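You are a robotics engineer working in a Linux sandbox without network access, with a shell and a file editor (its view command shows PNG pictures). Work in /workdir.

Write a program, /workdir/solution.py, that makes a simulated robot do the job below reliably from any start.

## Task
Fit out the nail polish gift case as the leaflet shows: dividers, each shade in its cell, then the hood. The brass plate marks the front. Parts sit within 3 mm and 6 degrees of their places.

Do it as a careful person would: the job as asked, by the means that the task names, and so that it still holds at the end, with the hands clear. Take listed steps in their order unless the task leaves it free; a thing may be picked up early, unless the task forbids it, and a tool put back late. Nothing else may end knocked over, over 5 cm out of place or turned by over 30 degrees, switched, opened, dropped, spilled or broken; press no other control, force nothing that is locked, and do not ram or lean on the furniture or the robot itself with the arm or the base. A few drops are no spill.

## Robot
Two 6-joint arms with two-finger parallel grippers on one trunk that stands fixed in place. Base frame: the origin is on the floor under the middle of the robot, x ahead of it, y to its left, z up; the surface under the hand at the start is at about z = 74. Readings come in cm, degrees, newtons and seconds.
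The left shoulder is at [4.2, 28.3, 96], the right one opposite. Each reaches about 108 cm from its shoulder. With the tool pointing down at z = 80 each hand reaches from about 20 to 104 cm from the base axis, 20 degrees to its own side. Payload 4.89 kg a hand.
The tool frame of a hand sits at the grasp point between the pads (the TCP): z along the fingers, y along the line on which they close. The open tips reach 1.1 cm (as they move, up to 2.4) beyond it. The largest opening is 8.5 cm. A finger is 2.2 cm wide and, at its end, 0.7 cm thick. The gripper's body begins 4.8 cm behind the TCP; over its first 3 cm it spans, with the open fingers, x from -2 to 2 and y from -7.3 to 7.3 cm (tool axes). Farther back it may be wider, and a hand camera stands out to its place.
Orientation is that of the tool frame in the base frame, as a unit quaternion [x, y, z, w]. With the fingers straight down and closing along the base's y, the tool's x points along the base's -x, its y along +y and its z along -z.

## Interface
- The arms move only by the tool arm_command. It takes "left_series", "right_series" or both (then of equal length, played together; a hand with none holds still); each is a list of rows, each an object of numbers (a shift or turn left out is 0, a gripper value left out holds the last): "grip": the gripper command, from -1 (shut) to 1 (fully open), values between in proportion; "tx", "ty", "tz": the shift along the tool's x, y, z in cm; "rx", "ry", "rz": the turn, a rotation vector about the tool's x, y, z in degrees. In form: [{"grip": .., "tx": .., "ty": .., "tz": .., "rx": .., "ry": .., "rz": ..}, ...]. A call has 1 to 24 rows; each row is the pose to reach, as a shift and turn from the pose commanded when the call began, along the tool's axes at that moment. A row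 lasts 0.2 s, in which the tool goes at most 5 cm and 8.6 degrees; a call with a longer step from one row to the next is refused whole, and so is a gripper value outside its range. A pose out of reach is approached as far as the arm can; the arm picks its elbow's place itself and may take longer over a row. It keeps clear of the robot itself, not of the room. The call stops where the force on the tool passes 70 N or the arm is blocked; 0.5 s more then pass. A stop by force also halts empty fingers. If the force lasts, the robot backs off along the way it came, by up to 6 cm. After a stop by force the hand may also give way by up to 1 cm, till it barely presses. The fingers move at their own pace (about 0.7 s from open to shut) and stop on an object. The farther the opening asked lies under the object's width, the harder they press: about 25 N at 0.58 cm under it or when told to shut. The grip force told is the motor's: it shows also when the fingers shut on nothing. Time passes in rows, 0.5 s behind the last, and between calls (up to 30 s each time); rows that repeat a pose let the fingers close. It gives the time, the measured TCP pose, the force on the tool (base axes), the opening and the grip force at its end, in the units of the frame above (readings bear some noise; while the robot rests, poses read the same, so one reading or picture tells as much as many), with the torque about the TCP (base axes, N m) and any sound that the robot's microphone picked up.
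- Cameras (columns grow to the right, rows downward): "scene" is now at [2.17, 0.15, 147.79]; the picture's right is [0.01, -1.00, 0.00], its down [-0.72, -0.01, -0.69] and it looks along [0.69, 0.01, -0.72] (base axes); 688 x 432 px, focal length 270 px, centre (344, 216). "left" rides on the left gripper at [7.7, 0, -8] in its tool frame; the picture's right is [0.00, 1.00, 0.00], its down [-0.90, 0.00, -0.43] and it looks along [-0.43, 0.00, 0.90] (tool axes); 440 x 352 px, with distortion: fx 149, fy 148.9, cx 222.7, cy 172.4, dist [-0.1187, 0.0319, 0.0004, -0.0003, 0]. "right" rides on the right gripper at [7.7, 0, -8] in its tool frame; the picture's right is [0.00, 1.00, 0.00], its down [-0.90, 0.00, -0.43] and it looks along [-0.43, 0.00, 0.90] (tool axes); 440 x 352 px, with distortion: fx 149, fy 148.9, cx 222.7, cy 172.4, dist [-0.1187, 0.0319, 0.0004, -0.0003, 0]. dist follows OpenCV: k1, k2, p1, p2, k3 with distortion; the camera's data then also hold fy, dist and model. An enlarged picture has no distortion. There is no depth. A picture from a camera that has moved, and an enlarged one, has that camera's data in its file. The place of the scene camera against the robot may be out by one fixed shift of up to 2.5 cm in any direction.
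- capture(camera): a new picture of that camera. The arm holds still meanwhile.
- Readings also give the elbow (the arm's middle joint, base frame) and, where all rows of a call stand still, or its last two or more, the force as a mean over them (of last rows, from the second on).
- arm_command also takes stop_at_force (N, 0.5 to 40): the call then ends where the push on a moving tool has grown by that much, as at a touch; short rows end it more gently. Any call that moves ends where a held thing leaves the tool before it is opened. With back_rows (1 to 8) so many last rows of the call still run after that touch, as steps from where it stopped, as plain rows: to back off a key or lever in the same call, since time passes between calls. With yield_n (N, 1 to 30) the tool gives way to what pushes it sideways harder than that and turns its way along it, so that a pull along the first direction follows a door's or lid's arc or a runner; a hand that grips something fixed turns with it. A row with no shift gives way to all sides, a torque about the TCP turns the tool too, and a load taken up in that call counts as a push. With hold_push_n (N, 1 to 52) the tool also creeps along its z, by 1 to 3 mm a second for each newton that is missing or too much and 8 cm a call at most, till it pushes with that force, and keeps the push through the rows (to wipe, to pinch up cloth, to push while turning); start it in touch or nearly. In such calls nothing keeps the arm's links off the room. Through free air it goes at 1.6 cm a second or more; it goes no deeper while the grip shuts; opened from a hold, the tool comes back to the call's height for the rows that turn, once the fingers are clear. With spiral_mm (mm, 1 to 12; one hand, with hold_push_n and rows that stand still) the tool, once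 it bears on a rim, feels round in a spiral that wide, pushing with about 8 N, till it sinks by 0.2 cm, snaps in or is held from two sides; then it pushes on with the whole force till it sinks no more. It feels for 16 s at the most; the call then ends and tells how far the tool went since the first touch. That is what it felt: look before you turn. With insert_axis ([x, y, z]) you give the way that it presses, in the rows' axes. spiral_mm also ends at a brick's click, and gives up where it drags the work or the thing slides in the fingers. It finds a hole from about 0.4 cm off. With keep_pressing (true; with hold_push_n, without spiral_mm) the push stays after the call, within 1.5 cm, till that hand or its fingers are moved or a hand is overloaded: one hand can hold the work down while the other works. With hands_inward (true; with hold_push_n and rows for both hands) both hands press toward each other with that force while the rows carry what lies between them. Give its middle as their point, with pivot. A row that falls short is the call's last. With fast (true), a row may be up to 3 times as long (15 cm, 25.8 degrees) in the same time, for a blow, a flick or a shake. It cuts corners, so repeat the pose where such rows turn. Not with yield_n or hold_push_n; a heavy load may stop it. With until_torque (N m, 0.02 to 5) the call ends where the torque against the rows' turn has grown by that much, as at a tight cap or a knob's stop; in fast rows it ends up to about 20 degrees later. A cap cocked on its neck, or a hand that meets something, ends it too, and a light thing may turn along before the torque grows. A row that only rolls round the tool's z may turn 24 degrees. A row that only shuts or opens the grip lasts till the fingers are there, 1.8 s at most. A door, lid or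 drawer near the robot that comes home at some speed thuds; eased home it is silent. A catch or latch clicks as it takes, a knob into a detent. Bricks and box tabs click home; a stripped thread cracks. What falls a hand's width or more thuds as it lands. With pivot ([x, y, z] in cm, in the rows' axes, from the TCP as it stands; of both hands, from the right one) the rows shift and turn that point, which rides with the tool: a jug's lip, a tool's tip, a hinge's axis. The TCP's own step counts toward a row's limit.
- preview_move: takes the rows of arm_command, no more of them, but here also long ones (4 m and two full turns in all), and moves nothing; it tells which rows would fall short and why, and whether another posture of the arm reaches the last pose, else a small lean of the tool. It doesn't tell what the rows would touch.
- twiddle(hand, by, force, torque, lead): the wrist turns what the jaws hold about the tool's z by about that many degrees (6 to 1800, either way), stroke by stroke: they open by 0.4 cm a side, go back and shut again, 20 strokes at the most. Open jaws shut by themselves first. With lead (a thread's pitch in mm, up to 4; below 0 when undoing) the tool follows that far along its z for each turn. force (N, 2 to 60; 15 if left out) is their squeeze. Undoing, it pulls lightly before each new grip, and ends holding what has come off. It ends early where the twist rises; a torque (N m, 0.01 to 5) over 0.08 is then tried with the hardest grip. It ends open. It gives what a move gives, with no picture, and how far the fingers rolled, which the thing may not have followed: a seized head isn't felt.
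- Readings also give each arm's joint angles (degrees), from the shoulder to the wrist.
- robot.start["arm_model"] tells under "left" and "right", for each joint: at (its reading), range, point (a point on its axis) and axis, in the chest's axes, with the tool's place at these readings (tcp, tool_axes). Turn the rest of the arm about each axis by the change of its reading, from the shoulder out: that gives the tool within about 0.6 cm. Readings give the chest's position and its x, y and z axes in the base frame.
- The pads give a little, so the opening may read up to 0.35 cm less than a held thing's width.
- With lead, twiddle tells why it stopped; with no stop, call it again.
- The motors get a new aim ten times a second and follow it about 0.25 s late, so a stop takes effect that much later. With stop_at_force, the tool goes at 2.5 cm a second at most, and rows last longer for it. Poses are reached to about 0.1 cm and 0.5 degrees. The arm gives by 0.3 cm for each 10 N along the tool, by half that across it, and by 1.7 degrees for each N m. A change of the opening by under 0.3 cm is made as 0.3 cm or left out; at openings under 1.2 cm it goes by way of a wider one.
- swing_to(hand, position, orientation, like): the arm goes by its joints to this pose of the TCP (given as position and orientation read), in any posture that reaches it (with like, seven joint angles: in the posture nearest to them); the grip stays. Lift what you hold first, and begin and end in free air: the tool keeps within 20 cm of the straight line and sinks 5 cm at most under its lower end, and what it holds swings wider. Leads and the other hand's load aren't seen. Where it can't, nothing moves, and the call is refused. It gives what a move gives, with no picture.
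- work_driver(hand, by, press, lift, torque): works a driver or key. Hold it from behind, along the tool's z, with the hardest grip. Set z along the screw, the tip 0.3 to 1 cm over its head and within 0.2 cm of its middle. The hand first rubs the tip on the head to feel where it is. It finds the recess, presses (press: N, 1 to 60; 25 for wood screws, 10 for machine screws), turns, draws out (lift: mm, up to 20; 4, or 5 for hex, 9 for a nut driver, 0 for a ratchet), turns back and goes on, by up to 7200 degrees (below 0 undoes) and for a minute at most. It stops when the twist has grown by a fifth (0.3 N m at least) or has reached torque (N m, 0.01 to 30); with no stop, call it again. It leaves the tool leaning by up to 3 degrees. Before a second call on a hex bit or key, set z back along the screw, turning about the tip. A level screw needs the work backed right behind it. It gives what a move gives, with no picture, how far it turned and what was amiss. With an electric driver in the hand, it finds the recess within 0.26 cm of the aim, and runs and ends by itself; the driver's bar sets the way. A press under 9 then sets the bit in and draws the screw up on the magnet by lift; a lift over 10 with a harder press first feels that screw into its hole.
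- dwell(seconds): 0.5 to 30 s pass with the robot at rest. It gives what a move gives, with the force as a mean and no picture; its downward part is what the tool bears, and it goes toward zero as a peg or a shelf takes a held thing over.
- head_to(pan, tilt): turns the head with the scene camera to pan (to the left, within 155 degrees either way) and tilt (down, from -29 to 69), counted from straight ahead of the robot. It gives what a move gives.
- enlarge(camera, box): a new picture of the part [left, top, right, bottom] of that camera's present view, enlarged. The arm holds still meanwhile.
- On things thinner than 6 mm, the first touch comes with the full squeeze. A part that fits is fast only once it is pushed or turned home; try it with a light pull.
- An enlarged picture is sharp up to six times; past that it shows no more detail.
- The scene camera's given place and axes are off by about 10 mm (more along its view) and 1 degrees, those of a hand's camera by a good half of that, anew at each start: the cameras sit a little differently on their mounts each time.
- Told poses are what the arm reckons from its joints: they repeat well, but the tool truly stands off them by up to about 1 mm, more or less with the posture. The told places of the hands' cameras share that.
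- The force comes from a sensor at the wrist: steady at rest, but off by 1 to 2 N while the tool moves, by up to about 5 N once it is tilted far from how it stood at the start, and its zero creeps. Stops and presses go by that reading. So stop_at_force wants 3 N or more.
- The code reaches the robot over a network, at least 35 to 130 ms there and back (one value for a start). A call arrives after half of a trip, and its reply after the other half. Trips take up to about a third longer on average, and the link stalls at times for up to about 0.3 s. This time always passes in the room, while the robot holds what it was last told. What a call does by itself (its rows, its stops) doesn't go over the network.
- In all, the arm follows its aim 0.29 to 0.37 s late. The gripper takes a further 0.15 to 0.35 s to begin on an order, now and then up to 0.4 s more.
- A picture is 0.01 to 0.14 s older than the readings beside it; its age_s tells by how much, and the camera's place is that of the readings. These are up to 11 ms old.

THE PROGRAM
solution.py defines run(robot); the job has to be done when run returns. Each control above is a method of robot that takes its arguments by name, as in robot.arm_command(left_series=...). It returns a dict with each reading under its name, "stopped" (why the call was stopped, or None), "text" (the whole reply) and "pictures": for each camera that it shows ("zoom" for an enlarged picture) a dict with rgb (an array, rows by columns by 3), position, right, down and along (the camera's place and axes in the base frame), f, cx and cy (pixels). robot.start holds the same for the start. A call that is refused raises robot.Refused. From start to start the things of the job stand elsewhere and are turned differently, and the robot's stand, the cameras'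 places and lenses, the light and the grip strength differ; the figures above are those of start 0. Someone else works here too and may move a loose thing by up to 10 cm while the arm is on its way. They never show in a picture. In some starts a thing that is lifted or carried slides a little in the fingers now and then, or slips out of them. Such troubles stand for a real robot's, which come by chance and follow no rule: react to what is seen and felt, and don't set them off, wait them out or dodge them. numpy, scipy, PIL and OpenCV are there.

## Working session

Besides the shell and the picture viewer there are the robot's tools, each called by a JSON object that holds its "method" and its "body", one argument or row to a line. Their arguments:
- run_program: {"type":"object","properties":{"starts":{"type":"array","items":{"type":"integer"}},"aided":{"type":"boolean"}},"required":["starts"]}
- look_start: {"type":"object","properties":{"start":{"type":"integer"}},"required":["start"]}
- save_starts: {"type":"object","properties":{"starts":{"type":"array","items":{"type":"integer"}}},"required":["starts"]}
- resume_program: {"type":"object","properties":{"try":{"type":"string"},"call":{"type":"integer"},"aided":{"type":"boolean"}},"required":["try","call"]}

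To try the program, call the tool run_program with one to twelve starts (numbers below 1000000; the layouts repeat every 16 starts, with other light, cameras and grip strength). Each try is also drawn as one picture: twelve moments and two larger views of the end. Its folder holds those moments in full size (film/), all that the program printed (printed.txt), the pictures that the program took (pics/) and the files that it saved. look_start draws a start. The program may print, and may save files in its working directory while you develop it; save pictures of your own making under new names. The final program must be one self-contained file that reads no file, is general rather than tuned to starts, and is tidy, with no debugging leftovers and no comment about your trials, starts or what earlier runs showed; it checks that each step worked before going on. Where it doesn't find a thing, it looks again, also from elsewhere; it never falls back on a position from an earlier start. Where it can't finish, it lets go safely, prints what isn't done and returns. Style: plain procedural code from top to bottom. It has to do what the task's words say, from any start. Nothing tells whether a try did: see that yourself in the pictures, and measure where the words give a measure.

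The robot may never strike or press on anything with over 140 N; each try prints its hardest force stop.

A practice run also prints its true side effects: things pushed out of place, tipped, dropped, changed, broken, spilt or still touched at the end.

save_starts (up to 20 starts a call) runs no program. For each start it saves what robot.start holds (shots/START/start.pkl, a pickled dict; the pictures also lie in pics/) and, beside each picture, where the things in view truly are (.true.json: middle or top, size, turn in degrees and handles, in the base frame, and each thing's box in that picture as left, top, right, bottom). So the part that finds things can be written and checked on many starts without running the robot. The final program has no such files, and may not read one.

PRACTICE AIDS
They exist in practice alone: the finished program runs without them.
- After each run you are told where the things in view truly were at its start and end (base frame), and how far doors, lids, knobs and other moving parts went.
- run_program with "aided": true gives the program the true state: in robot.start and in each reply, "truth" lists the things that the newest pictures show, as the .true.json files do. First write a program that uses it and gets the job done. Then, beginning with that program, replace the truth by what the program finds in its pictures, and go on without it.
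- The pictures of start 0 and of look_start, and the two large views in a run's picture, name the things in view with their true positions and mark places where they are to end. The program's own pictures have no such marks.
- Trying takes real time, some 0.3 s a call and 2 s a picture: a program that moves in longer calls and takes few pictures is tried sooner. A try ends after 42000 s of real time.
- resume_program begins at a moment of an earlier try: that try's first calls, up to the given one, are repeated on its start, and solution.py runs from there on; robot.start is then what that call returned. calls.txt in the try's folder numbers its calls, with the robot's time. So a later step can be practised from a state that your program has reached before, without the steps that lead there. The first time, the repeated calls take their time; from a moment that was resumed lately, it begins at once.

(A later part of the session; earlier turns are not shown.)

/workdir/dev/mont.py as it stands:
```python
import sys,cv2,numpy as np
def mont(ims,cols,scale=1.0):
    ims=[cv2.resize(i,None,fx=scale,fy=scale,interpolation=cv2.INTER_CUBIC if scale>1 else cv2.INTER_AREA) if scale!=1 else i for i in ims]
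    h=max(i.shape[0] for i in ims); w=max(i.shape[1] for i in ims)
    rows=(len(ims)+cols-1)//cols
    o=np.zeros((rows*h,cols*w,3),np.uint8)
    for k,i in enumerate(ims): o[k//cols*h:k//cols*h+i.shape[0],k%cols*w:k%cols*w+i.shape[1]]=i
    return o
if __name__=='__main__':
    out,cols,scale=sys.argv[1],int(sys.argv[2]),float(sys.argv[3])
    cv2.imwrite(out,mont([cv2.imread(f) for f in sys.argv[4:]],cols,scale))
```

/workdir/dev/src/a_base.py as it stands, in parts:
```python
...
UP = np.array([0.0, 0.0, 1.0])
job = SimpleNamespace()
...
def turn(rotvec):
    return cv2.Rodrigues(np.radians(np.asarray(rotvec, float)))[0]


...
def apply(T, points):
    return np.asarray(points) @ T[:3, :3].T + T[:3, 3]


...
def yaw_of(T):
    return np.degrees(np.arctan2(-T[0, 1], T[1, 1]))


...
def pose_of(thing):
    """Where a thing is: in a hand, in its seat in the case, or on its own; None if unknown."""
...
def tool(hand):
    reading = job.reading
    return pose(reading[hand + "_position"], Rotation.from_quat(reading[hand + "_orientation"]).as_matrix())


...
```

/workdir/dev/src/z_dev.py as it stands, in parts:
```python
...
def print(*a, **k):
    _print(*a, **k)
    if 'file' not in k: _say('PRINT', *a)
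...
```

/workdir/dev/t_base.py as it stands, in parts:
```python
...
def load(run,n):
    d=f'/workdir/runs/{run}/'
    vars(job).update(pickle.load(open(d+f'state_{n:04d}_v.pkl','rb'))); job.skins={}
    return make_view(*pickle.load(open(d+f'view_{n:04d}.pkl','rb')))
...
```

```bash
cd /workdir; awk '/BEGIN hood/{f=1} f' runs/011_start12/dev.txt | cut -c1-165 | grep -vE "refine hood.*w0.7|TRUE moved.*(divider|bottle)" | head -40; for s in 8 10 12; do echo == $s; grep -E "TRUE moved gift|BEGIN" runs/011_start$s/dev.txt | grep -B1 "TRUE moved gift" | cut -c1-120; done
```

```text
[489 t873] BEGIN hood
[489 t873]   plan hood right [ 85.8  -49.47  83.62] yaw -45.00 tilt 0.00 cost 0.85
[494 t886]      refine hood v494 w0.5 share 0.23 [ 85.71 -49.45  74.1 ] yaw 8.47 tilt 0.00 shift [-0.09  0.01  0.01] 8.47
[494 t886]      scan hood brass v494 1.00 [ 85.8  -49.47  74.09] yaw -0.00 tilt 0.00
[494 t886]      refine knob v494 w0.7 share 0.82 [ 85.71 -49.45  74.1 ] yaw -0.00 tilt 0.00 shift [-0.09  0.01  0.01] -0.0
[494 t886]   sight right hood True [ 85.74 -49.47  74.1 ] yaw 38.35 tilt 0.01
[494 t886]   plan hood right [ 85.74 -49.47  83.63] yaw -51.65 tilt 0.01 cost 0.1
[496 t891]      refine case v496 w0.5 share 0.95 [ 68.84 -12.88  74.15] yaw -42.54 tilt 0.08 shift [0.04 0.07 0.09] -0.02
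[496 t891]   sight right case True [ 68.84 -12.88  74.15] yaw -42.54 tilt 0.08
[499 t897]      refine hood v499 w0.5 share 0.89 [ 85.76 -49.46  74.13] yaw 38.30 tilt 0.02 shift [0.01 0.   0.02] -0.05
[499 t897]   sight right hood True [ 85.76 -49.46  74.13] yaw 38.30 tilt 0.02
[503 t904]   closed 2.2 38.5 [-1.2, -0.4, -2.2]
[505 t907]    TRUE held clear hood true-est [ 0.02  0.01 -0.14] dyaw -0.2 tilt 0
[505 t907]   shades True
[505 t907]   REL hood right tool-frame 0.018 0.054 0.01 tilt 0
[508 t912]    TRUE held clear hood true-est [-0.05 -0.03 -0.12] dyaw 0.3 tilt 0
[508 t912]   shades True
[508 t912]   REL hood right tool-frame 0.0 -0.016 0.03 tilt 0
[510 t914]   settled [-0.03  0.03  0.05] -0.02
[513 t920]    STOP arm_command stopped in row 7 (right hand): the force on the tool changed by as much as was asked; the commanded  [[-0.3, 0.2, -1.3]]
[513 t922]   touch 0.73 [-0.3, 0.2, -1.3] [ 68.87 -12.85  85.87] yaw -42.45 tilt 0.47
[513 t922] HOME hood [-0.02 -0.05 -0.01]
[516 t925]    TRUE moved clear hood [ 68.8 -12.9  80.6] -43.0 0 from [ 85.7 -49.4  78.4]
[516 t925]      refine knob v516 w0.5 share 0.90 [ 68.87 -12.89  76.35] yaw 45.40 tilt 0.08 shift [ 0.03 -0.01  0.  ] -2.06
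[516 t925] SEAT hood True
[517 t929] PRINT The gift case is fitted out.
== 8
== 10
== 12
```

```bash
cd /workdir; grep -hE "MISS|PRINT|slipped|left the" runs/011_start*/dev.txt | cut -c1-120; for k in divider bottle hood; do grep -h "REL $k" runs/011_start*/dev.txt | awk -v k=$k '{n++; x+=$7; y+=$8; z+=$9; xx+=$7*$7; yy+=$8*$8; zz+=$9*$9} END{printf "%s n %d mean %.3f %.3f %.3f rms %.3f %.3f %.3f\n",k,n,x/n,y/n,z/n,sqrt(xx/n),sqrt(yy/n),sqrt(zz/n)}'; done; grep -h "REL" runs/011_start*/dev.txt | awk '$7>0.13||$7<-0.13||$8>0.13||$8<-0.13||$9>0.2||$9<-0.2' | head -30; echo; grep -h -B1 "SEAT" runs/011_start*/dev.txt | grep refine | awk '{for(i=1;i<=NF;i++) if($i=="share") print $4,$5,$(i+1), $(NF-3),$(NF-2),$(NF-1)}' | sort -k3 -n | head -14
```

```text
[275 t494] PRINT pink polish: it has to be taken anew to reach its seat
[319 t568] MISS teal polish [ 0.12 -0.05  4.86]
[395 t708] PRINT The gift case is fitted out.
[119 t209] MISS left cream divider [ 0.   -0.01  4.37]
[127 t223] MISS left cream divider [0.04 0.04 4.45]
[142 t245] MISS left cream divider [ 0.03 -0.03  4.37]
[149 t258] MISS left cream divider [ 0.08 -0.02  4.35]
[157 t272] MISS left cream divider [-0.14 -0.01  4.4 ]
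[163 t288] PRINT left cream divider: it does not go into its seat
[182 t320] MISS left cream divider [ 0.06 -0.02  4.42]
[197 t342] MISS left cream divider [-0.02  0.04  4.39]
[212 t365] MISS left cream divider [-0.08 -0.07  4.36]
[218 t376] MISS left cream divider [ 0.1  -0.05  4.43]
[224 t387] MISS left cream divider [-0.1   0.05  4.4 ]
[229 t401] PRINT left cream divider: it does not go into its seat
[517 t929] PRINT The gift case is fitted out.
[363 t636] PRINT The gift case is fitted out.
[122 t220] PRINT right cream divider: it has moved
[199 t366] PRINT red polish: it has to be taken anew to reach its seat
[372 t680] PRINT The gift case is fitted out.
[359 t653] PRINT The gift case is fitted out.
divider n 52 mean -0.265 -0.015 0.064 rms 0.579 0.048 0.135
bottle n 91 mean -0.029 -0.010 0.032 rms 0.069 0.050 0.064
hood n 10 mean 0.009 -0.027 -0.005 rms 0.040 0.046 0.027
[314 t556]   REL bottle left tool-frame -0.289 -0.012 0.065 tilt 0
[320 t568]   REL bottle left tool-frame -0.14 0.042 0.115 tilt 0
[362 t644]   REL bottle right tool-frame -0.178 0.017 0.047 tilt 0
[111 t193]   REL divider right tool-frame -1.333 -0.016 0.043 tilt 10
[113 t196]   REL divider right tool-frame -1.311 -0.042 0.026 tilt 11
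[120 t209]   REL divider right tool-frame -1.361 -0.052 0.34 tilt 11
[128 t223]   REL divider right tool-frame -1.257 0.021 0.349 tilt 10
[143 t245]   REL divider right tool-frame -1.353 0.0 0.33 tilt 11
[150 t258]   REL divider right tool-frame -1.287 0.034 0.354 tilt 11
[174 t303]   REL divider right tool-frame -1.042 0.039 0.095 tilt 10
[176 t307]   REL divider right tool-frame -1.044 -0.047 0.059 tilt 10
[183 t320]   REL divider right tool-frame -1.102 -0.049 0.292 tilt 10
[198 t342]   REL divider right tool-frame -1.062 -0.04 0.302 tilt 10
[213 t365]   REL divider right tool-frame -1.072 -0.063 0.354 tilt 10
[219 t376]   REL divider right tool-frame -1.094 0.01 0.242 tilt 10
[363 t640]   REL bottle right tool-frame -0.134 0.009 0.027 tilt 0
[65 t112]   REL divider right tool-frame 0.144 0.011 0.094 tilt 10
[294 t537]   REL bottle left tool-frame -0.139 0.021 0.064 tilt 10
[297 t542]   REL bottle left tool-frame -0.161 -0.023 -0.004 tilt 10

purple polish 0.55 -0.06 -0. ]
green polish 0.57 -0.01 -0. ]
teal polish 0.59 0.02 -0.03 0.01]
red polish 0.64 -0.02 -0. ]
red polish 0.65 -0.01 0. ]
purple polish 0.66 [-0.1 -0.01 0.02]
purple polish 0.70 -0.02 -0. ]
blue polish 0.71 0. -0. 0.]
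purple polish 0.72 -0.03 -0. ]
pink polish 0.74 -0.01 0. ]
red polish 0.74 0.09 -0. ]
orange polish 0.75 [-0.05 0.01 -0.01]
teal polish 0.75 -0.04 -0. ]
blue polish 0.76 0.04 0. ]
```

```bash
cd /workdir; awk '/BEGIN left cream/{f=1} f' runs/011_start12/dev.txt | cut -c1-165 | head -16; awk '/BEGIN right cream/{f=1} f' runs/011_start5/dev.txt | cut -c1-165 | head -16;  awk '/BEGIN teal/{f=1} f' runs/011_start10/dev.txt | cut -c1-165 | head -18; ls runs/011_start12/o_010* runs/011_start5/o_01[12]* runs/011_start10/o_03[01]*
```

```text
[100 t175] BEGIN left cream divider
[100 t175]   plan left cream divider right [ 89.26 -32.97  78.43] yaw -88.00 tilt 10.00 cost 0.6
[103 t180]      refine left cream divider v103 w0.5 share 0.87 [ 88.54 -33.36  74.69] yaw 90.04 tilt 0.00 shift [-0.71 -0.61 -0.  ] -1.96
[103 t180]   sight right left cream divider True [ 88.54 -33.36  74.69] yaw 90.04 tilt 0.00
[103 t180]   plan left cream divider right [ 88.54 -33.58  78.43] yaw -89.96 tilt 10.00 cost 0.23
[105 t183]      refine left cream divider v105 w0.5 share 0.86 [ 88.56 -33.34  74.7 ] yaw 90.02 tilt 0.00 shift [0.02 0.02 0.  ] -0.02
[105 t183]   sight right left cream divider True [ 88.56 -33.34  74.7 ] yaw 90.02 tilt 0.00
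[109 t189]   closed 0.4 35.6 [0.3, -0.5, 0.6]
[111 t193]    TRUE held cream divider true-est [ 0.86  0.95 -0.11] dyaw -0.3 tilt 0
[111 t193]      refine case v111 w0.5 share 0.96 [ 68.83 -12.96  74.15] yaw -42.37 tilt 0.03 shift [ 0.04  0.01 -0.01] -0.02
[111 t193]   sight right case True [ 68.83 -12.96  74.15] yaw -42.37 tilt 0.03
[111 t193]      refine left cream divider v111 w0.25 share 0.95 [ 67.58 -11.53  85.61] yaw 47.34 tilt 0.19 shift [ 0.04  0.02 -0.  ] 0.02
[111 t193]   grip foot in tool [-0.46 -0.01  3.73] w 0.4
[111 t193]   REL divider right tool-frame -1.333 -0.016 0.043 tilt 10
[113 t196]    TRUE held cream divider true-est [ 0.84  0.98 -0.14] dyaw -0.3 tilt 1
[113 t196]      refine case v113 w0.5 share 0.99 [ 68.82 -12.99  74.16] yaw -42.36 tilt 0.04 shift [-0.01 -0.03  0.01] 0.01
[117 t213] BEGIN right cream divider
[117 t213]   plan right cream divider right [ 88.63 -32.97  78.36] yaw -88.00 tilt 10.00 cost 0.19
[120 t217]      refine right cream divider v120 w0.5 share 0.90 [ 88.49 -32.75  74.62] yaw 89.93 tilt 0.00 shift [-0.14  0.    0.  ] -2.07
[120 t217]   sight right right cream divider True [ 88.49 -32.75  74.62] yaw 89.93 tilt 0.00
[120 t217]   plan right cream divider right [ 88.49 -32.97  78.36] yaw -90.07 tilt 10.00 cost 0.08
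[122 t220]      refine right cream divider v122 w0.5 share 0.98 [ 88.5  -32.04  74.63] yaw 89.94 tilt 0.00 shift [0.01 0.71 0.01] 0.01
[122 t220]   sight right right cream divider True [ 88.5  -32.04  74.63] yaw 89.94 tilt 0.00
[122 t220] PRINT right cream divider: it has moved
[122 t220] BEGIN right cream divider
[122 t220]   plan right cream divider right [ 88.5  -32.26  78.37] yaw -90.06 tilt 10.00 cost 1.06
[124 t222]      refine right cream divider v124 w0.5 share 0.98 [ 88.48 -31.96  74.63] yaw 89.93 tilt 0.00 shift [-0.02  0.08  0.  ] -0.01
[124 t222]   sight right right cream divider True [ 88.48 -31.96  74.63] yaw 89.93 tilt 0.00
[124 t222]   plan right cream divider right [ 88.48 -32.18  78.37] yaw -90.07 tilt 10.00 cost 1.06
[126 t225]      refine right cream divider v126 w0.5 share 1.00 [ 88.47 -31.99  74.63] yaw 89.95 tilt 0.00 shift [-0.   -0.03  0.  ] 0.01
[126 t225]   sight right right cream divider True [ 88.47 -31.99  74.63] yaw 89.95 tilt 0.00
[130 t231]   closed 0.4 37.5 [-0.1, -0.2, -0.6]
[300 t535] BEGIN teal polish
[300 t535]   plan teal polish left [62.8  19.6  81.27] yaw 105.00 tilt 0.00 cost 0.07
[303 t539]      refine teal polish v303 w0.5 share 0.67 [62.65 19.52 73.98] yaw -18.14 tilt 0.01 shift [-0.15 -0.08  0.  ] -18.14
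[303 t539]      scan bottle teal v303 0.78 [62.6  19.8  73.98] yaw -0.00 tilt 0.00
[303 t539]      refine teal polish v303 w0.7 share 0.69 [62.65 19.52 73.98] yaw -18.15 tilt 0.01 shift [ 0.05 -0.28  0.  ] -18.15
[303 t539]      refine teal polish v303 w0.7 share 0.67 [62.65 19.52 73.98] yaw 71.53 tilt 0.01 shift [ 0.05 -0.28  0.  ] 11.53
[303 t539]   sight left teal polish True [62.65 19.52 73.98] yaw -18.15 tilt 0.01
[303 t539]   plan teal polish left [62.65 19.52 81.28] yaw 101.85 tilt 0.01 cost 0.09
[305 t542]      refine teal polish v305 w0.5 share 0.66 [62.66 19.56 73.98] yaw -19.95 tilt 0.01 shift [0.01 0.04 0.  ] -1.8
[305 t542]      scan bottle teal v305 1.00 [62.65 19.72 73.98] yaw -0.00 tilt 0.00
[305 t542]      refine teal polish v305 w0.7 share 0.66 [62.66 19.56 73.98] yaw -19.73 tilt 0.01 shift [ 0.01 -0.16  0.  ] -19.73
[305 t542]      refine teal polish v305 w0.7 share 0.66 [62.66 19.56 73.98] yaw 69.93 tilt 0.01 shift [ 0.   -0.16  0.  ] 9.93
[305 t542]   sight left teal polish True [62.66 19.56 73.98] yaw -19.95 tilt 0.01
[309 t549]   closed 1.53 39.2 [-0.1, -0.6, -1.3]
[311 t552]    TRUE held teal polish bottle true-est [ 0.06 -0.05  0.01] dyaw 1.0 tilt 0
[311 t552]      refine case v311 w0.5 share 0.88 [74.67 -5.76 73.99] yaw 84.31 tilt 0.08 shift [-0.01  0.01 -0.  ] -0.02
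[311 t552]   sight left case True [74.67 -5.76 73.99] yaw 84.31 tilt 0.08
[311 t552]   REL bottle left tool-frame -0.109 0.015 -0.001 tilt 0
runs/011_start10/o_0300_bottle_seat.jpg
runs/011_start10/o_0303_bottle.jpg
runs/011_start10/o_0305_bottle.jpg
runs/011_start10/o_0311_case.jpg
runs/011_start10/o_0314_case.jpg
runs/011_start12/o_0100_divider_seat.jpg
runs/011_start12/o_0103_divider.jpg
runs/011_start12/o_0105_divider.jpg
runs/011_start5/o_0117_divider_seat.jpg
runs/011_start5/o_0120_divider.jpg
runs/011_start5/o_0122_divider.jpg
runs/011_start5/o_0124_divider.jpg
runs/011_start5/o_0126_divider.jpg
```

```bash
cd /workdir; python3 dev/mont.py dev/a.png 3 1.15 runs/011_start12/o_0103_divider.jpg runs/011_start12/o_0105_divider.jpg runs/011_start5/o_0120_divider.jpg runs/011_start5/o_0122_divider.jpg runs/011_start10/o_0305_bottle.jpg runs/011_start10/o_0314_case.jpg; awk '/BEGIN teal/{f=1} f' runs/011_start10/dev.txt | cut -c1-165 | sed -n 19,34p; grep -h "scan divider" runs/011_start{12,5}/dev.txt | head -12
```

```text
[314 t556]    TRUE held teal polish bottle true-est [ 0.15 -0.14  0.07] dyaw 1.5 tilt 0
[314 t556]      refine case v314 w0.5 share 0.89 [74.68 -5.82 74.  ] yaw 84.27 tilt 0.11 shift [ 0.   -0.06  0.01] -0.04
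[314 t556]   sight left case True [74.68 -5.82 74.  ] yaw 84.27 tilt 0.11
[314 t556]   REL bottle left tool-frame -0.289 -0.012 0.065 tilt 0
[315 t558]   settled [ 0.  0. -0.] 0.2
[318 t564]    STOP arm_command stopped in row 3 (left hand): the force on the tool changed by as much as was asked; the commanded p [[-0.6, -0.3, -1.1]]
[318 t566]   touch 2.85 [-0.6, -0.3, -1.1] [78.66 -2.57 84.16] yaw 114.40 tilt 0.41
[319 t568] MISS teal polish [ 0.12 -0.05  4.86]
[320 t568]    TRUE held teal polish bottle true-est [ 0.05 -0.1   0.11] dyaw 1.5 tilt 1
[320 t568]      refine case v320 w0.5 share 0.91 [74.67 -5.84 74.01] yaw 84.03 tilt 0.13 shift [-0.01 -0.03  0.01] -0.24
[320 t568]   sight left case True [74.67 -5.84 74.01] yaw 84.03 tilt 0.13
[320 t568]   REL bottle left tool-frame -0.14 0.042 0.115 tilt 0
[321 t569]   settled [-0.04 -0.01 -0.03] -0.13
[324 t576]    STOP arm_command stopped in row 16 (left hand): the force on the tool changed by as much as was asked; the commanded  [[0.2, -0.4, -0.5]]
[324 t580]   touch 0.73 [0.2, -0.4, -0.5] [78.69 -2.54 81.95] yaw 113.83 tilt 0.32
[324 t580] HOME teal polish [-0.02  0.11 -0.04]
[50 t84]      scan divider rose v47 0.75 [ 84.64 -32.07  74.69] yaw 88.00 tilt 0.00
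[50 t84]      scan divider rose v48 0.75 [ 84.64 -32.07  74.69] yaw 88.00 tilt 0.00
[50 t84]      scan divider rose v49 0.44 [ 93.5  -10.5   74.69] yaw 176.00 tilt 0.00
[50 t84]      scan divider rose v47 0.72 [ 80.64 -32.07  74.69] yaw 92.00 tilt 0.00
[50 t84]      scan divider rose v48 0.72 [ 80.62 -32.12  74.69] yaw 88.00 tilt 0.00
[50 t84]      scan divider rose v49 0.44 [ 93.5  -10.5   74.69] yaw 176.00 tilt 0.00
[50 t84]      scan divider cream v47 0.74 [ 89.25 -32.75  74.69] yaw 92.00 tilt 0.00
[50 t84]      scan divider cream v48 0.74 [ 89.25 -32.75  74.69] yaw 92.00 tilt 0.00
[50 t84]      scan divider cream v49 0.52 [41.   36.92 74.69] yaw 48.00 tilt 0.00
[50 t84]      scan divider cream v47 0.72 [ 92.38 -32.06  74.69] yaw 92.00 tilt 0.00
[50 t84]      scan divider cream v48 0.73 [ 92.5  -31.93  74.69] yaw 92.00 tilt 0.00
[50 t84]      scan divider cream v49 0.52 [41.   36.92 74.69] yaw 48.00 tilt 0.00
```

View /workdir/dev/a.png

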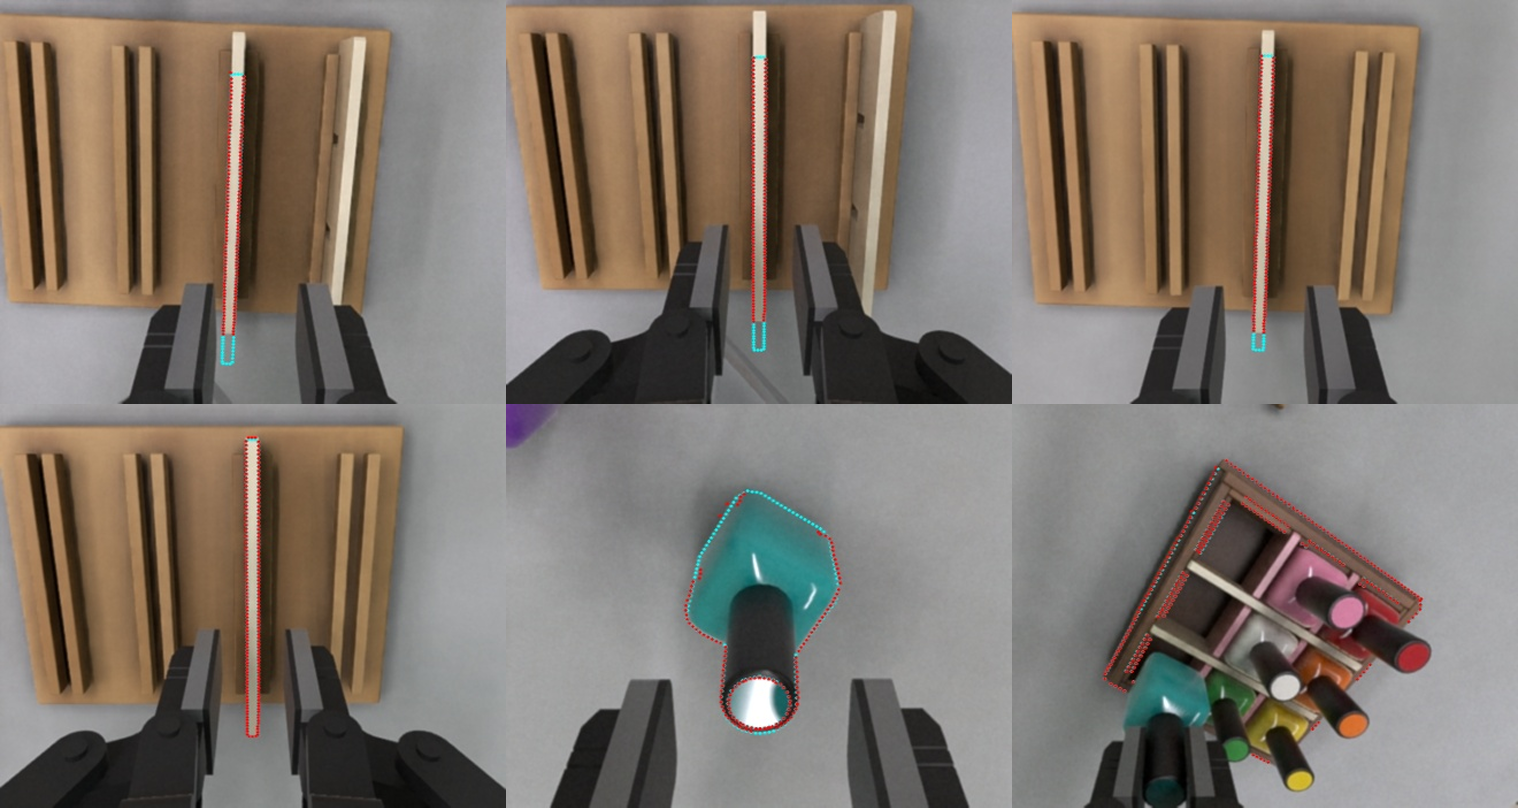

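```bash
cd /workdir/dev; cat > rel.py <<'E'
from t_base import *
import re
rows=[]
for d in sorted(sum([glob.glob(f'/workdir/runs/{r}_start*') for r in sys.argv[1:]],[])):
    seq=[]
    for l in open(d+'/dev.txt'):
        if 'BEGIN' in l: seq=[]
        if 'REL' in l:
            n=int(l[1:].split()[0]); S=pickle.load(open(f'{d}/state_{n:04d}_v.pkl','rb')); vars(job).update(S)
            th=[t for t in job.things.values() if t.hand][0]
            P=pose_of(th); mid=apply(P,[0,0,{'divider':1.5,'bottle':3.73,'hood':4.4}[th.kind]])
            t=min((t for t in S['truth'] if th.kind in t['name']),key=lambda t:np.linalg.norm(mid-t['centre']))
            c=[t for t in S['truth'] if t['name']=='gift case'][0]
            Ry=turn(-yaw_of(tool(th.hand))*UP)
            e=np.array(l.split()[6:9],float)
            seq.append((t['centre']-mid,e,Ry))
            if len(seq)==2 and abs(e[0])<.6: rows.append((th.kind,th.hand,d[-2:],seq[0][0],seq[1][0],seq[0][1],seq[1][1],Ry))
for k in ('divider','bottle','hood'):
    R=[r for r in rows if r[0]==k]
    dw=np.array([r[4]-r[3] for r in R]); dt=np.array([r[7]@(r[4]-r[3]) for r in R])
    print(k,len(R),'held change world mean',dw.mean(0),'sd',dw.std(0),'tool',dt.mean(0),dt.std(0))
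    a=np.array([r[5] for r in R]); b=np.array([r[6] for r in R])
    print('   rel aloft',a.mean(0),a.std(0),' hover',b.mean(0),b.std(0),' avg',((a+b)/2).std(0))
for s in sorted({(r[2],r[1]) for r in rows}):
    b=np.array([r[6] for r in rows if (r[2],r[1])==s and r[0]=='bottle'])
    if len(b): print(s,len(b),b.mean(0),b[:,0])
E
python3 rel.py 011
```

```text
divider 20 held change world mean [ 0.02 -0.01  0.  ] sd [0.05 0.05 0.04] tool [-0.    0.03  0.  ] [0.04 0.06 0.04]
   rel aloft [ 0.01 -0.03  0.01] [0.05 0.04 0.05]  hover [0.01 0.   0.02] [0.06 0.05 0.05]  avg [0.05 0.04 0.04]
bottle 45 held change world mean [-0. -0. -0.] sd [0.04 0.04 0.04] tool [ 0.  0. -0.] [0.05 0.04 0.04]
   rel aloft [-0.03 -0.01  0.03] [0.06 0.05 0.05]  hover [-0.03 -0.01  0.03] [0.06 0.05 0.06]  avg [0.06 0.04 0.05]
hood 5 held change world mean [ 0.   -0.    0.02] sd [0.04 0.03 0.03] tool [ 0.01 -0.02  0.02] [0.04 0.03 0.03]
   rel aloft [ 0.   -0.02 -0.01] [0.04 0.04 0.02]  hover [ 0.01 -0.04  0.  ] [0.03 0.03 0.03]  avg [0.03 0.03 0.02]
('10', 'left') 6 [-0.06 -0.01  0.02] [ 0.05 -0.07 -0.03  0.01 -0.29 -0.01]
('10', 'right') 3 [-0.02  0.04 -0.03] [ 0.05  0.01 -0.11]
('12', 'left') 4 [-0.01 -0.01  0.03] [-0.06  0.03  0.   -0.01]
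('12', 'right') 5 [-0.05  0.03  0.13] [ 0.01 -0.06 -0.09 -0.08 -0.01]
('13', 'right') 9 [-0.02 -0.04  0.05] [ 0.06  0.01 -0.07 -0.04  0.   -0.05  0.03 -0.02 -0.07]
('t5', 'left') 3 [-0.09 -0.02 -0.  ] [-0.03 -0.16 -0.08]
('t5', 'right') 6 [0.01 0.03 0.04] [ 0.05 -0.05  0.05 -0.04  0.02 -0.  ]
('t8', 'left') 8 [-0.04 -0.06  0.  ] [-0.06 -0.04  0.01 -0.01  0.02 -0.04 -0.08 -0.08]
('t8', 'right') 1 [ 0.09  0.03 -0.06] [0.09]
```

```bash
cd /workdir; cat dev/build.sh; wc -l dev/src/*; cat dev/src/a_base.py
```

```text
#!/bin/bash
cd /workdir/dev
if [ "$1" = final ]; then cat src/[a-y]_*.py > ../solution.py; else cat src/[a-z]_*.py $1 > ../solution.py; fi
python3 -m pyflakes ../solution.py 2>/dev/null; python3 -c "import ast;ast.parse(open('/workdir/solution.py').read())"; wc -l ../solution.py
  302 dev/src/a_base.py
  341 dev/src/b_vision.py
  158 dev/src/c_motion.py
  233 dev/src/d_survey.py
  104 dev/src/e_plan.py
  258 dev/src/f_job.py
   91 dev/src/z_dev.py
 1487 total
"""Fit out the nail polish gift case: the dividers, each shade in its cell, then the hood.

Lengths are in cm and angles in degrees. A pose is a 4 x 4 matrix; a thing's own frame lies in the
middle of its foot, with z up. The case's front, where the brass plate sits, faces along its -y.
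"""
from types import SimpleNamespace

import cv2
import numpy as np
from scipy.spatial.transform import Rotation

HANDS = ("right", "left")
UP = np.array([0.0, 0.0, 1.0])
job = SimpleNamespace()


class Setback(Exception):
    """A step did not work out; it may be tried again."""


# ------------------------------------------------------------------ geometry

def unit(v):
    return v / np.linalg.norm(v, axis=-1, keepdims=True)


def wrap(angle, period=360.0):
    return (angle + period / 2) % period - period / 2


def turn(rotvec):
    return cv2.Rodrigues(np.radians(np.asarray(rotvec, float)))[0]


def rotvec(R):
    return Rotation.from_matrix(R).as_rotvec(degrees=True)


def pose(p=(0, 0, 0), R=np.eye(3)):
    T = np.eye(4)
    T[:3, :3], T[:3, 3] = R, p
    return T


def upright(x, y, z, yaw=0.0):
    return pose((x, y, z), turn(yaw * UP))


def inverse(T):
    return pose(-T[:3, :3].T @ T[:3, 3], T[:3, :3].T)


def apply(T, points):
    return np.asarray(points) @ T[:3, :3].T + T[:3, 3]


def raised(T, dz):
    return pose((0, 0, dz)) @ T


def backed(T, distance):
    return T @ pose((0, 0, -distance))


def yaw_of(T):
    return np.degrees(np.arctan2(-T[0, 1], T[1, 1]))


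def distance_between(A, B):
    return np.linalg.norm(A[:3, 3] - B[:3, 3])


def angle_between(A, B):
    return np.degrees(np.arccos(np.clip((np.sum(A[:3, :3] * B[:3, :3]) - 1) / 2, -1, 1)))


def pointing_down(yaw, tilt=0.0):
    """A tool orientation with level closing line; a positive tilt lifts the camera's side."""
    return turn(yaw * UP) @ np.diag([-1.0, 1.0, -1.0]) @ turn([0, tilt, 0])


def grid(xs, ys, zs):
    return np.stack(np.meshgrid(xs, ys, zs, indexing="ij"), -1).reshape(-1, 3).astype(float)


def square(half, z):
    return np.array([[half, half, z], [-half, half, z], [-half, -half, z], [half, -half, z]])


def circle(radius, z, count=24):
    a = np.arange(count) * 2 * np.pi / count
    return np.c_[radius * np.cos(a), radius * np.sin(a), np.full(count, z)]


def rounded_square(half, radius, z):
    rim = circle(radius, z, 8)
    return np.vstack([rim + corner for corner in square(half - radius, 0)])


def solid(x0, x1, y0, y1, z0, z1, rounding=0.0):
    return [(x0 + x1) / 2, (y0 + y1) / 2, (z0 + z1) / 2,
            abs(x1 - x0) / 2, abs(y1 - y0) / 2, abs(z1 - z0) / 2, rounding]


def gap(points, T, solids):
    """Distance of each point from the nearest of a thing's solids; below zero inside one."""
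    d = np.abs(apply(inverse(T), points)[..., None, :] - solids[:, :3]) - solids[:, 3:6]
    dx, dy, dz = d[..., 0] + solids[:, 6], d[..., 1] + solids[:, 6], d[..., 2]
    flat = np.hypot(np.maximum(dx, 0), np.maximum(dy, 0)) + np.minimum(np.maximum(dx, dy), 0) - solids[:, 6]
    return (np.hypot(np.maximum(flat, 0), np.maximum(dz, 0)) + np.minimum(np.maximum(flat, dz), 0)).min(-1)


# ------------------------------------------------------------------ the parts

CASE_FLOOR, CASE_LEDGE, CASE_RIM = 0.6, 2.2, 3.2
GROOVE, CELL, CAP_DISC = 1.82, 3.65, 0.61
RACK_FLOOR = 0.6
LEAFLET_LEAN = pose(R=turn([0, 30, 0]))
SHADES = ("red", "orange", "yellow", "pink", "white", "green", "purple", "blue", "teal")

# Hue and its tolerance, then the ranges of saturation and of brightness (the table's is 1).
PAINTS = {
    "red": (357, 11, 0.46, 2, 0.3, 9), "orange": (21, 9, 0.6, 2, 0.66, 9), "yellow": (49, 10, 0.42, 2, 0.6, 9),
    "pink": (338, 13, 0.2, 0.6, 0.7, 9), "white": (0, 999, -1, 0.14, 1.06, 9), "green": (122, 22, 0.28, 2, 0.3, 9),
    "purple": (273, 18, 0.3, 2, 0.3, 9), "blue": (228, 16, 0.35, 2, 0.3, 9), "teal": (180, 18, 0.35, 2, 0.3, 9),
    "rose": (354, 14, 0.16, 0.55, 0.5, 9), "cream": (38, 14, 0.1, 0.36, 0.66, 9), "wood": (22, 14, 0.22, 0.8, 0.1, 0.95),
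    "brass": (45, 13, 0.34, 2, 0.3, 9), "black": (0, 999, -1, 0.45, -1, 0.42), "grey": (0, 999, -1, 0.14, 0.55, 1.3),
    "paper": (0, 999, -1, 0.17, 1.15, 9),
}

# The glossy rim of a dark shade mirrors the table, so its colour ends this far inside its outline.
RIMS = dict.fromkeys(("red", "orange", "green", "purple", "blue", "teal"), 0.06)

# Convex pieces that make up each outline, with their paint; None is the thing's own paint.
PIECES = {
    "case": [(np.vstack([square(6.46, 0), square(6.46, 2.2)]), None),
             (np.vstack([square(6.08, 1), square(6.08, 3.16)]), None)],
    "divider": [(np.vstack([grid([-5.5, 5.5], [-0.2, 0.2], [0.15, 2.85]),
                            grid([-5.43, 5.43], [-0.195, 0.195], [0.01, 2.99])]), None)],
    "bottle": [(np.vstack([rounded_square(1.35, 0.48, 0), rounded_square(1.5, 0.48, 0.18),
                           rounded_square(1.5, 0.48, 3.29), rounded_square(1.24, 0.48, 3.74)]), None),
               (np.vstack([circle(0.777, 3.8), circle(0.73, 7.45)]), "black")],
    "hood": [(np.vstack([square(6.44, 0), square(6.44, 6.8)]), "glass"),
             (np.vstack([circle(1.2, 6.83), circle(1.2, 6.93)]), None),
             (np.vstack([circle(1.09, 7.1), circle(1.09, 8.7)]), None)],
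    "leaflet": [(apply(LEAFLET_LEAN, grid([0], [-21.15, 21.15], [0.2, 30.4])), None)],
}
PIECES["knob"] = PIECES["hood"][1:]

SOLIDS = {kind: np.array(solids) for kind, solids in {
    "case": [solid(-6.46, 6.46, -6.46, 6.46, 0, CASE_FLOOR),
             solid(-6.46, 6.46, 5.28, 6.2, 0, CASE_RIM), solid(-6.46, 6.46, -5.28, -6.2, 0, CASE_RIM),
             solid(5.28, 6.2, -6.46, 6.46, 0, CASE_RIM), solid(-5.28, -6.2, -6.46, 6.46, 0, CASE_RIM)],
    "divider": [solid(-5.5, 5.5, -0.2, 0.2, 0, 3)],
    "bottle": [solid(-1.5, 1.5, -1.5, 1.5, 0, 3.7, 0.48), solid(-0.78, 0.78, -0.78, 0.78, 3.7, 7.5, 0.78)],
    "hood": [solid(-6.44, 6.44, -6.44, 6.44, 0, 6.8), solid(-1.1, 1.1, -1.1, 1.1, 6.8, 8.8, 1.1)],
    "rack": [solid(-6, 6, -8.6, 8.6, 0, 1.3)],
    "leaflet": [solid(-1, 25, -22.5, 22.5, -2, 31.5)],
}.items()}

# Points at which a thing shows a paint (weight above zero) or does not (below zero).
PROBES = {
    "case": [(np.vstack([grid([-5.8, 5.8], np.linspace(-5.8, 5.8, 7), [1.2, 3.2]),
                         grid(np.linspace(-5.8, 5.8, 7), [-5.8, 5.8], [1.2, 3.2])]), None, 1.0),
             (np.vstack([grid([-7.8, 7.8], np.linspace(-6, 6, 4), [0, 3.2]),
                         grid(np.linspace(-6, 6, 4), [-7.8, 7.8], [0, 3.2])]), None, -0.8)],
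    "divider": [(grid([-5, -3.8, -2.6, -1, 0, 1, 2.6, 3.8, 5], [0], [1.3, 2.1, 2.9]), None, 1.0),
                (grid([-6.3, 6.3], [0], [1.3, 2.9]), None, -0.6),
                (grid([-4, 0, 4], [-0.6, 0.6], [3.1]), None, -0.5)],
    "bottle": [(np.vstack([grid([-1.15, 1.15], [0.3], [0.8, 1.9, 3]),
                           grid([-0.6, 0, 0.6], [1.1], [0.8, 1.9, 3])]), None, 1.0),
               (grid([-0.4, 0, 0.4], [0.6], [4.6, 5.6, 6.6]), "black", 0.8),
               (grid([-2.6, 2.6], [0], [0.8, 1.9, 3]), None, -0.6)],
    "fallen bottle": [(grid([-1.2, -0.1, 1], [-0.9, 0, 0.9], [2.9]), None, 1.0),
                      (grid([3.4, 4.3, 5.2], [-0.3, 0.3], [1.8]), "black", 0.85),
                      (np.vstack([grid([-1, 1], [-3.2, 3.2], [1.5]), grid([-3.6], [-1, 1], [1.5])]), None, -0.6)],
    "hood": [(np.vstack([circle(0.75, 8.7, 6), circle(0.75, 7.4, 6)]), None, 1.0),
             (circle(2.6, 7.6, 12), "grey", 0.9), (grid([-0.3, 0.3], [-1.6, -2.4], [8.7]), "black", -0.8)],
    "leaflet": [(apply(LEAFLET_LEAN, np.vstack([grid([0], [-20.2, 20.2], np.linspace(1, 29, 8)),
                                                grid([0], np.linspace(-19, 19, 10), [1, 29.7])])), None, 1.0),
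                (apply(LEAFLET_LEAN, np.vstack([grid([0], [-22.5, 22.5], np.linspace(1, 29, 8)),
                                                grid([0], np.linspace(-19, 19, 10), [-1.2, 31.8])])), None, -0.9)],
}


def add_thing(name, kind, paint):
    job.things[name] = SimpleNamespace(name=name, kind=kind, paint=paint, T=None, seat=None, hand=None, grip=None,
                                       astray=False, not_at=[], plan=None, failed=[], misses=0)
    return job.things[name]


def pose_of(thing):
    """Where a thing is: in a hand, in its seat in the case, or on its own; None if unknown."""
    if thing.hand:
        return tool(thing.hand) @ inverse(thing.grip)
    if thing.seat is not None:
        return job.case.T @ thing.seat
    return thing.T


def obstacles(skip=()):
    """The pose and solids of every known thing that no hand holds."""
    found = []
    for thing in job.things.values():
        if thing not in skip and not thing.hand and pose_of(thing) is not None:
            T = pose_of(thing)
            found.append((T @ LEAFLET_LEAN if thing.kind == "leaflet" else T, SOLIDS[thing.kind]))
    return found


def held_by(hand):
    return next((thing for thing in job.things.values() if thing.hand == hand), None)


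# ------------------------------------------------------------------ the robot's body

OPEN_WIDTH = 8.5
LONGEST_SPAN = 80.9
ROLL_LIMIT = 166.0
CAMERA_PLACE = pose((7.6, 0, -8), turn([0, -25.6, 0]) @ turn([0, 0, 90]))


def call(control, **arguments):
    """Use one of the robot's controls and keep its readings."""
    try:
        reply = getattr(job.robot, control)(**arguments)
    except job.robot.Refused as refusal:
        raise Setback(f"{control} was refused: {refusal}") from refusal
    job.reading.update(reply)
    return reply


def tool(hand):
    reading = job.reading
    return pose(reading[hand + "_position"], Rotation.from_quat(reading[hand + "_orientation"]).as_matrix())


def opening(hand):
    return job.reading[hand + "_width"]


def fingertip(width):
    """How far the fingertips reach beyond the TCP at this opening."""
    return 2.4 - 5.7 + np.sqrt(5.7 ** 2 - (width / 2 - 0.6) ** 2)


def hand_solids(width):
    """The hand as boxes in the tool frame; the first four are the ends of the fingers."""
    tip, y = fingertip(width), width / 2
    rows = [(1.1, y, y + 0.8, tip - 2.4, tip), (1.1, y, y + 1.35, tip - 4.0, tip - 2.4),
            (1.9, y + 0.2, y + 2.7, tip - 5.8, tip - 4.0), (2.0, y, 5.2 + y / 2, -8.0, tip - 5.8)]
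    boxes = [solid(-x, x, side * y0, side * y1, z0, z1) for x, y0, y1, z0, z1 in rows for side in (1, -1)]
    return np.array(boxes + [solid(-3.2, 3.2, -6.8, 6.8, -11, -6.6), solid(-4.2, 4.2, -4.2, 4.2, -19, -11),
                             solid(3, 10.8, -2.4, 2.4, -12.5, -7.0)])


def hand_skin(width):
    """Points on the hand's surface, and the room that each should keep from other things."""
    width = round(width, 1)
    if width not in job.skins:
        points, room = [], []
        for i, box in enumerate(hand_solids(width)):
            spacing = 0.6 if i < 4 else 1.4
            inner = grid(*[np.linspace(-1, 1, int(2 * half / spacing) + 2) for half in box[3:6]])
            inner = inner[np.abs(inner).max(1) > 0.999]
            points.append(box[:3] + inner * box[3:6])
            room.append(np.full(len(inner), 0.15 if i < 4 else 0.6))
        job.skins[width] = np.vstack(points), np.concatenate(room)
    return job.skins[width]


def arm_shape(hand, T):
    """The distance from shoulder to wrist, the arm's heading, the wrist's roll and the wrist's joints."""
    side = 1 if hand == "right" else -1
    x, z = T[:3, 0], T[:3, 2]
    centre = T[:3, 3] - 24.2 * z
    reach = centre - job.shoulder[hand]
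    heading = np.arctan2(reach[1], reach[0]) - side * np.arcsin(min(1.0, 13.4 / np.hypot(*reach[:2])))
    across = np.array([-np.sin(heading), np.cos(heading), 0.0])
    out = unit(np.cross(z, across))
    joints = np.array([centre, centre - 10 * out, centre - 10 * out - side * 13.4 * across])
    roll = np.arctan2(np.cross(out, x) @ z, -out @ x)
    return np.linalg.norm(joints[2] - job.shoulder[hand]), np.degrees(heading), np.degrees(roll), joints


def reachable(hand, T):
    span, _, roll, _ = arm_shape(hand, T)
    return 30 < span < LONGEST_SPAN and abs(roll) < ROLL_LIMIT


def clearance(hand, T, width, others):
    """The room to spare between hand and wrist at this pose, and the table and the other things."""
    skin, room = hand_skin(width)
    points = np.vstack([apply(T, skin), arm_shape(hand, T)[3]])
    room = np.r_[room, 8.0, 8.0, 8.0]
    least = (points[:, 2] - job.table - room).min()
    for place, solids in others:
        size = np.linalg.norm(np.abs(solids[:, :3]) + solids[:, 3:6], axis=1).max()
        near = np.linalg.norm(points - place[:3, 3], axis=1) - room < size + 2
        if near.any():
            least = min(least, (gap(points[near], place, solids) - room[near]).min())
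    return least
```

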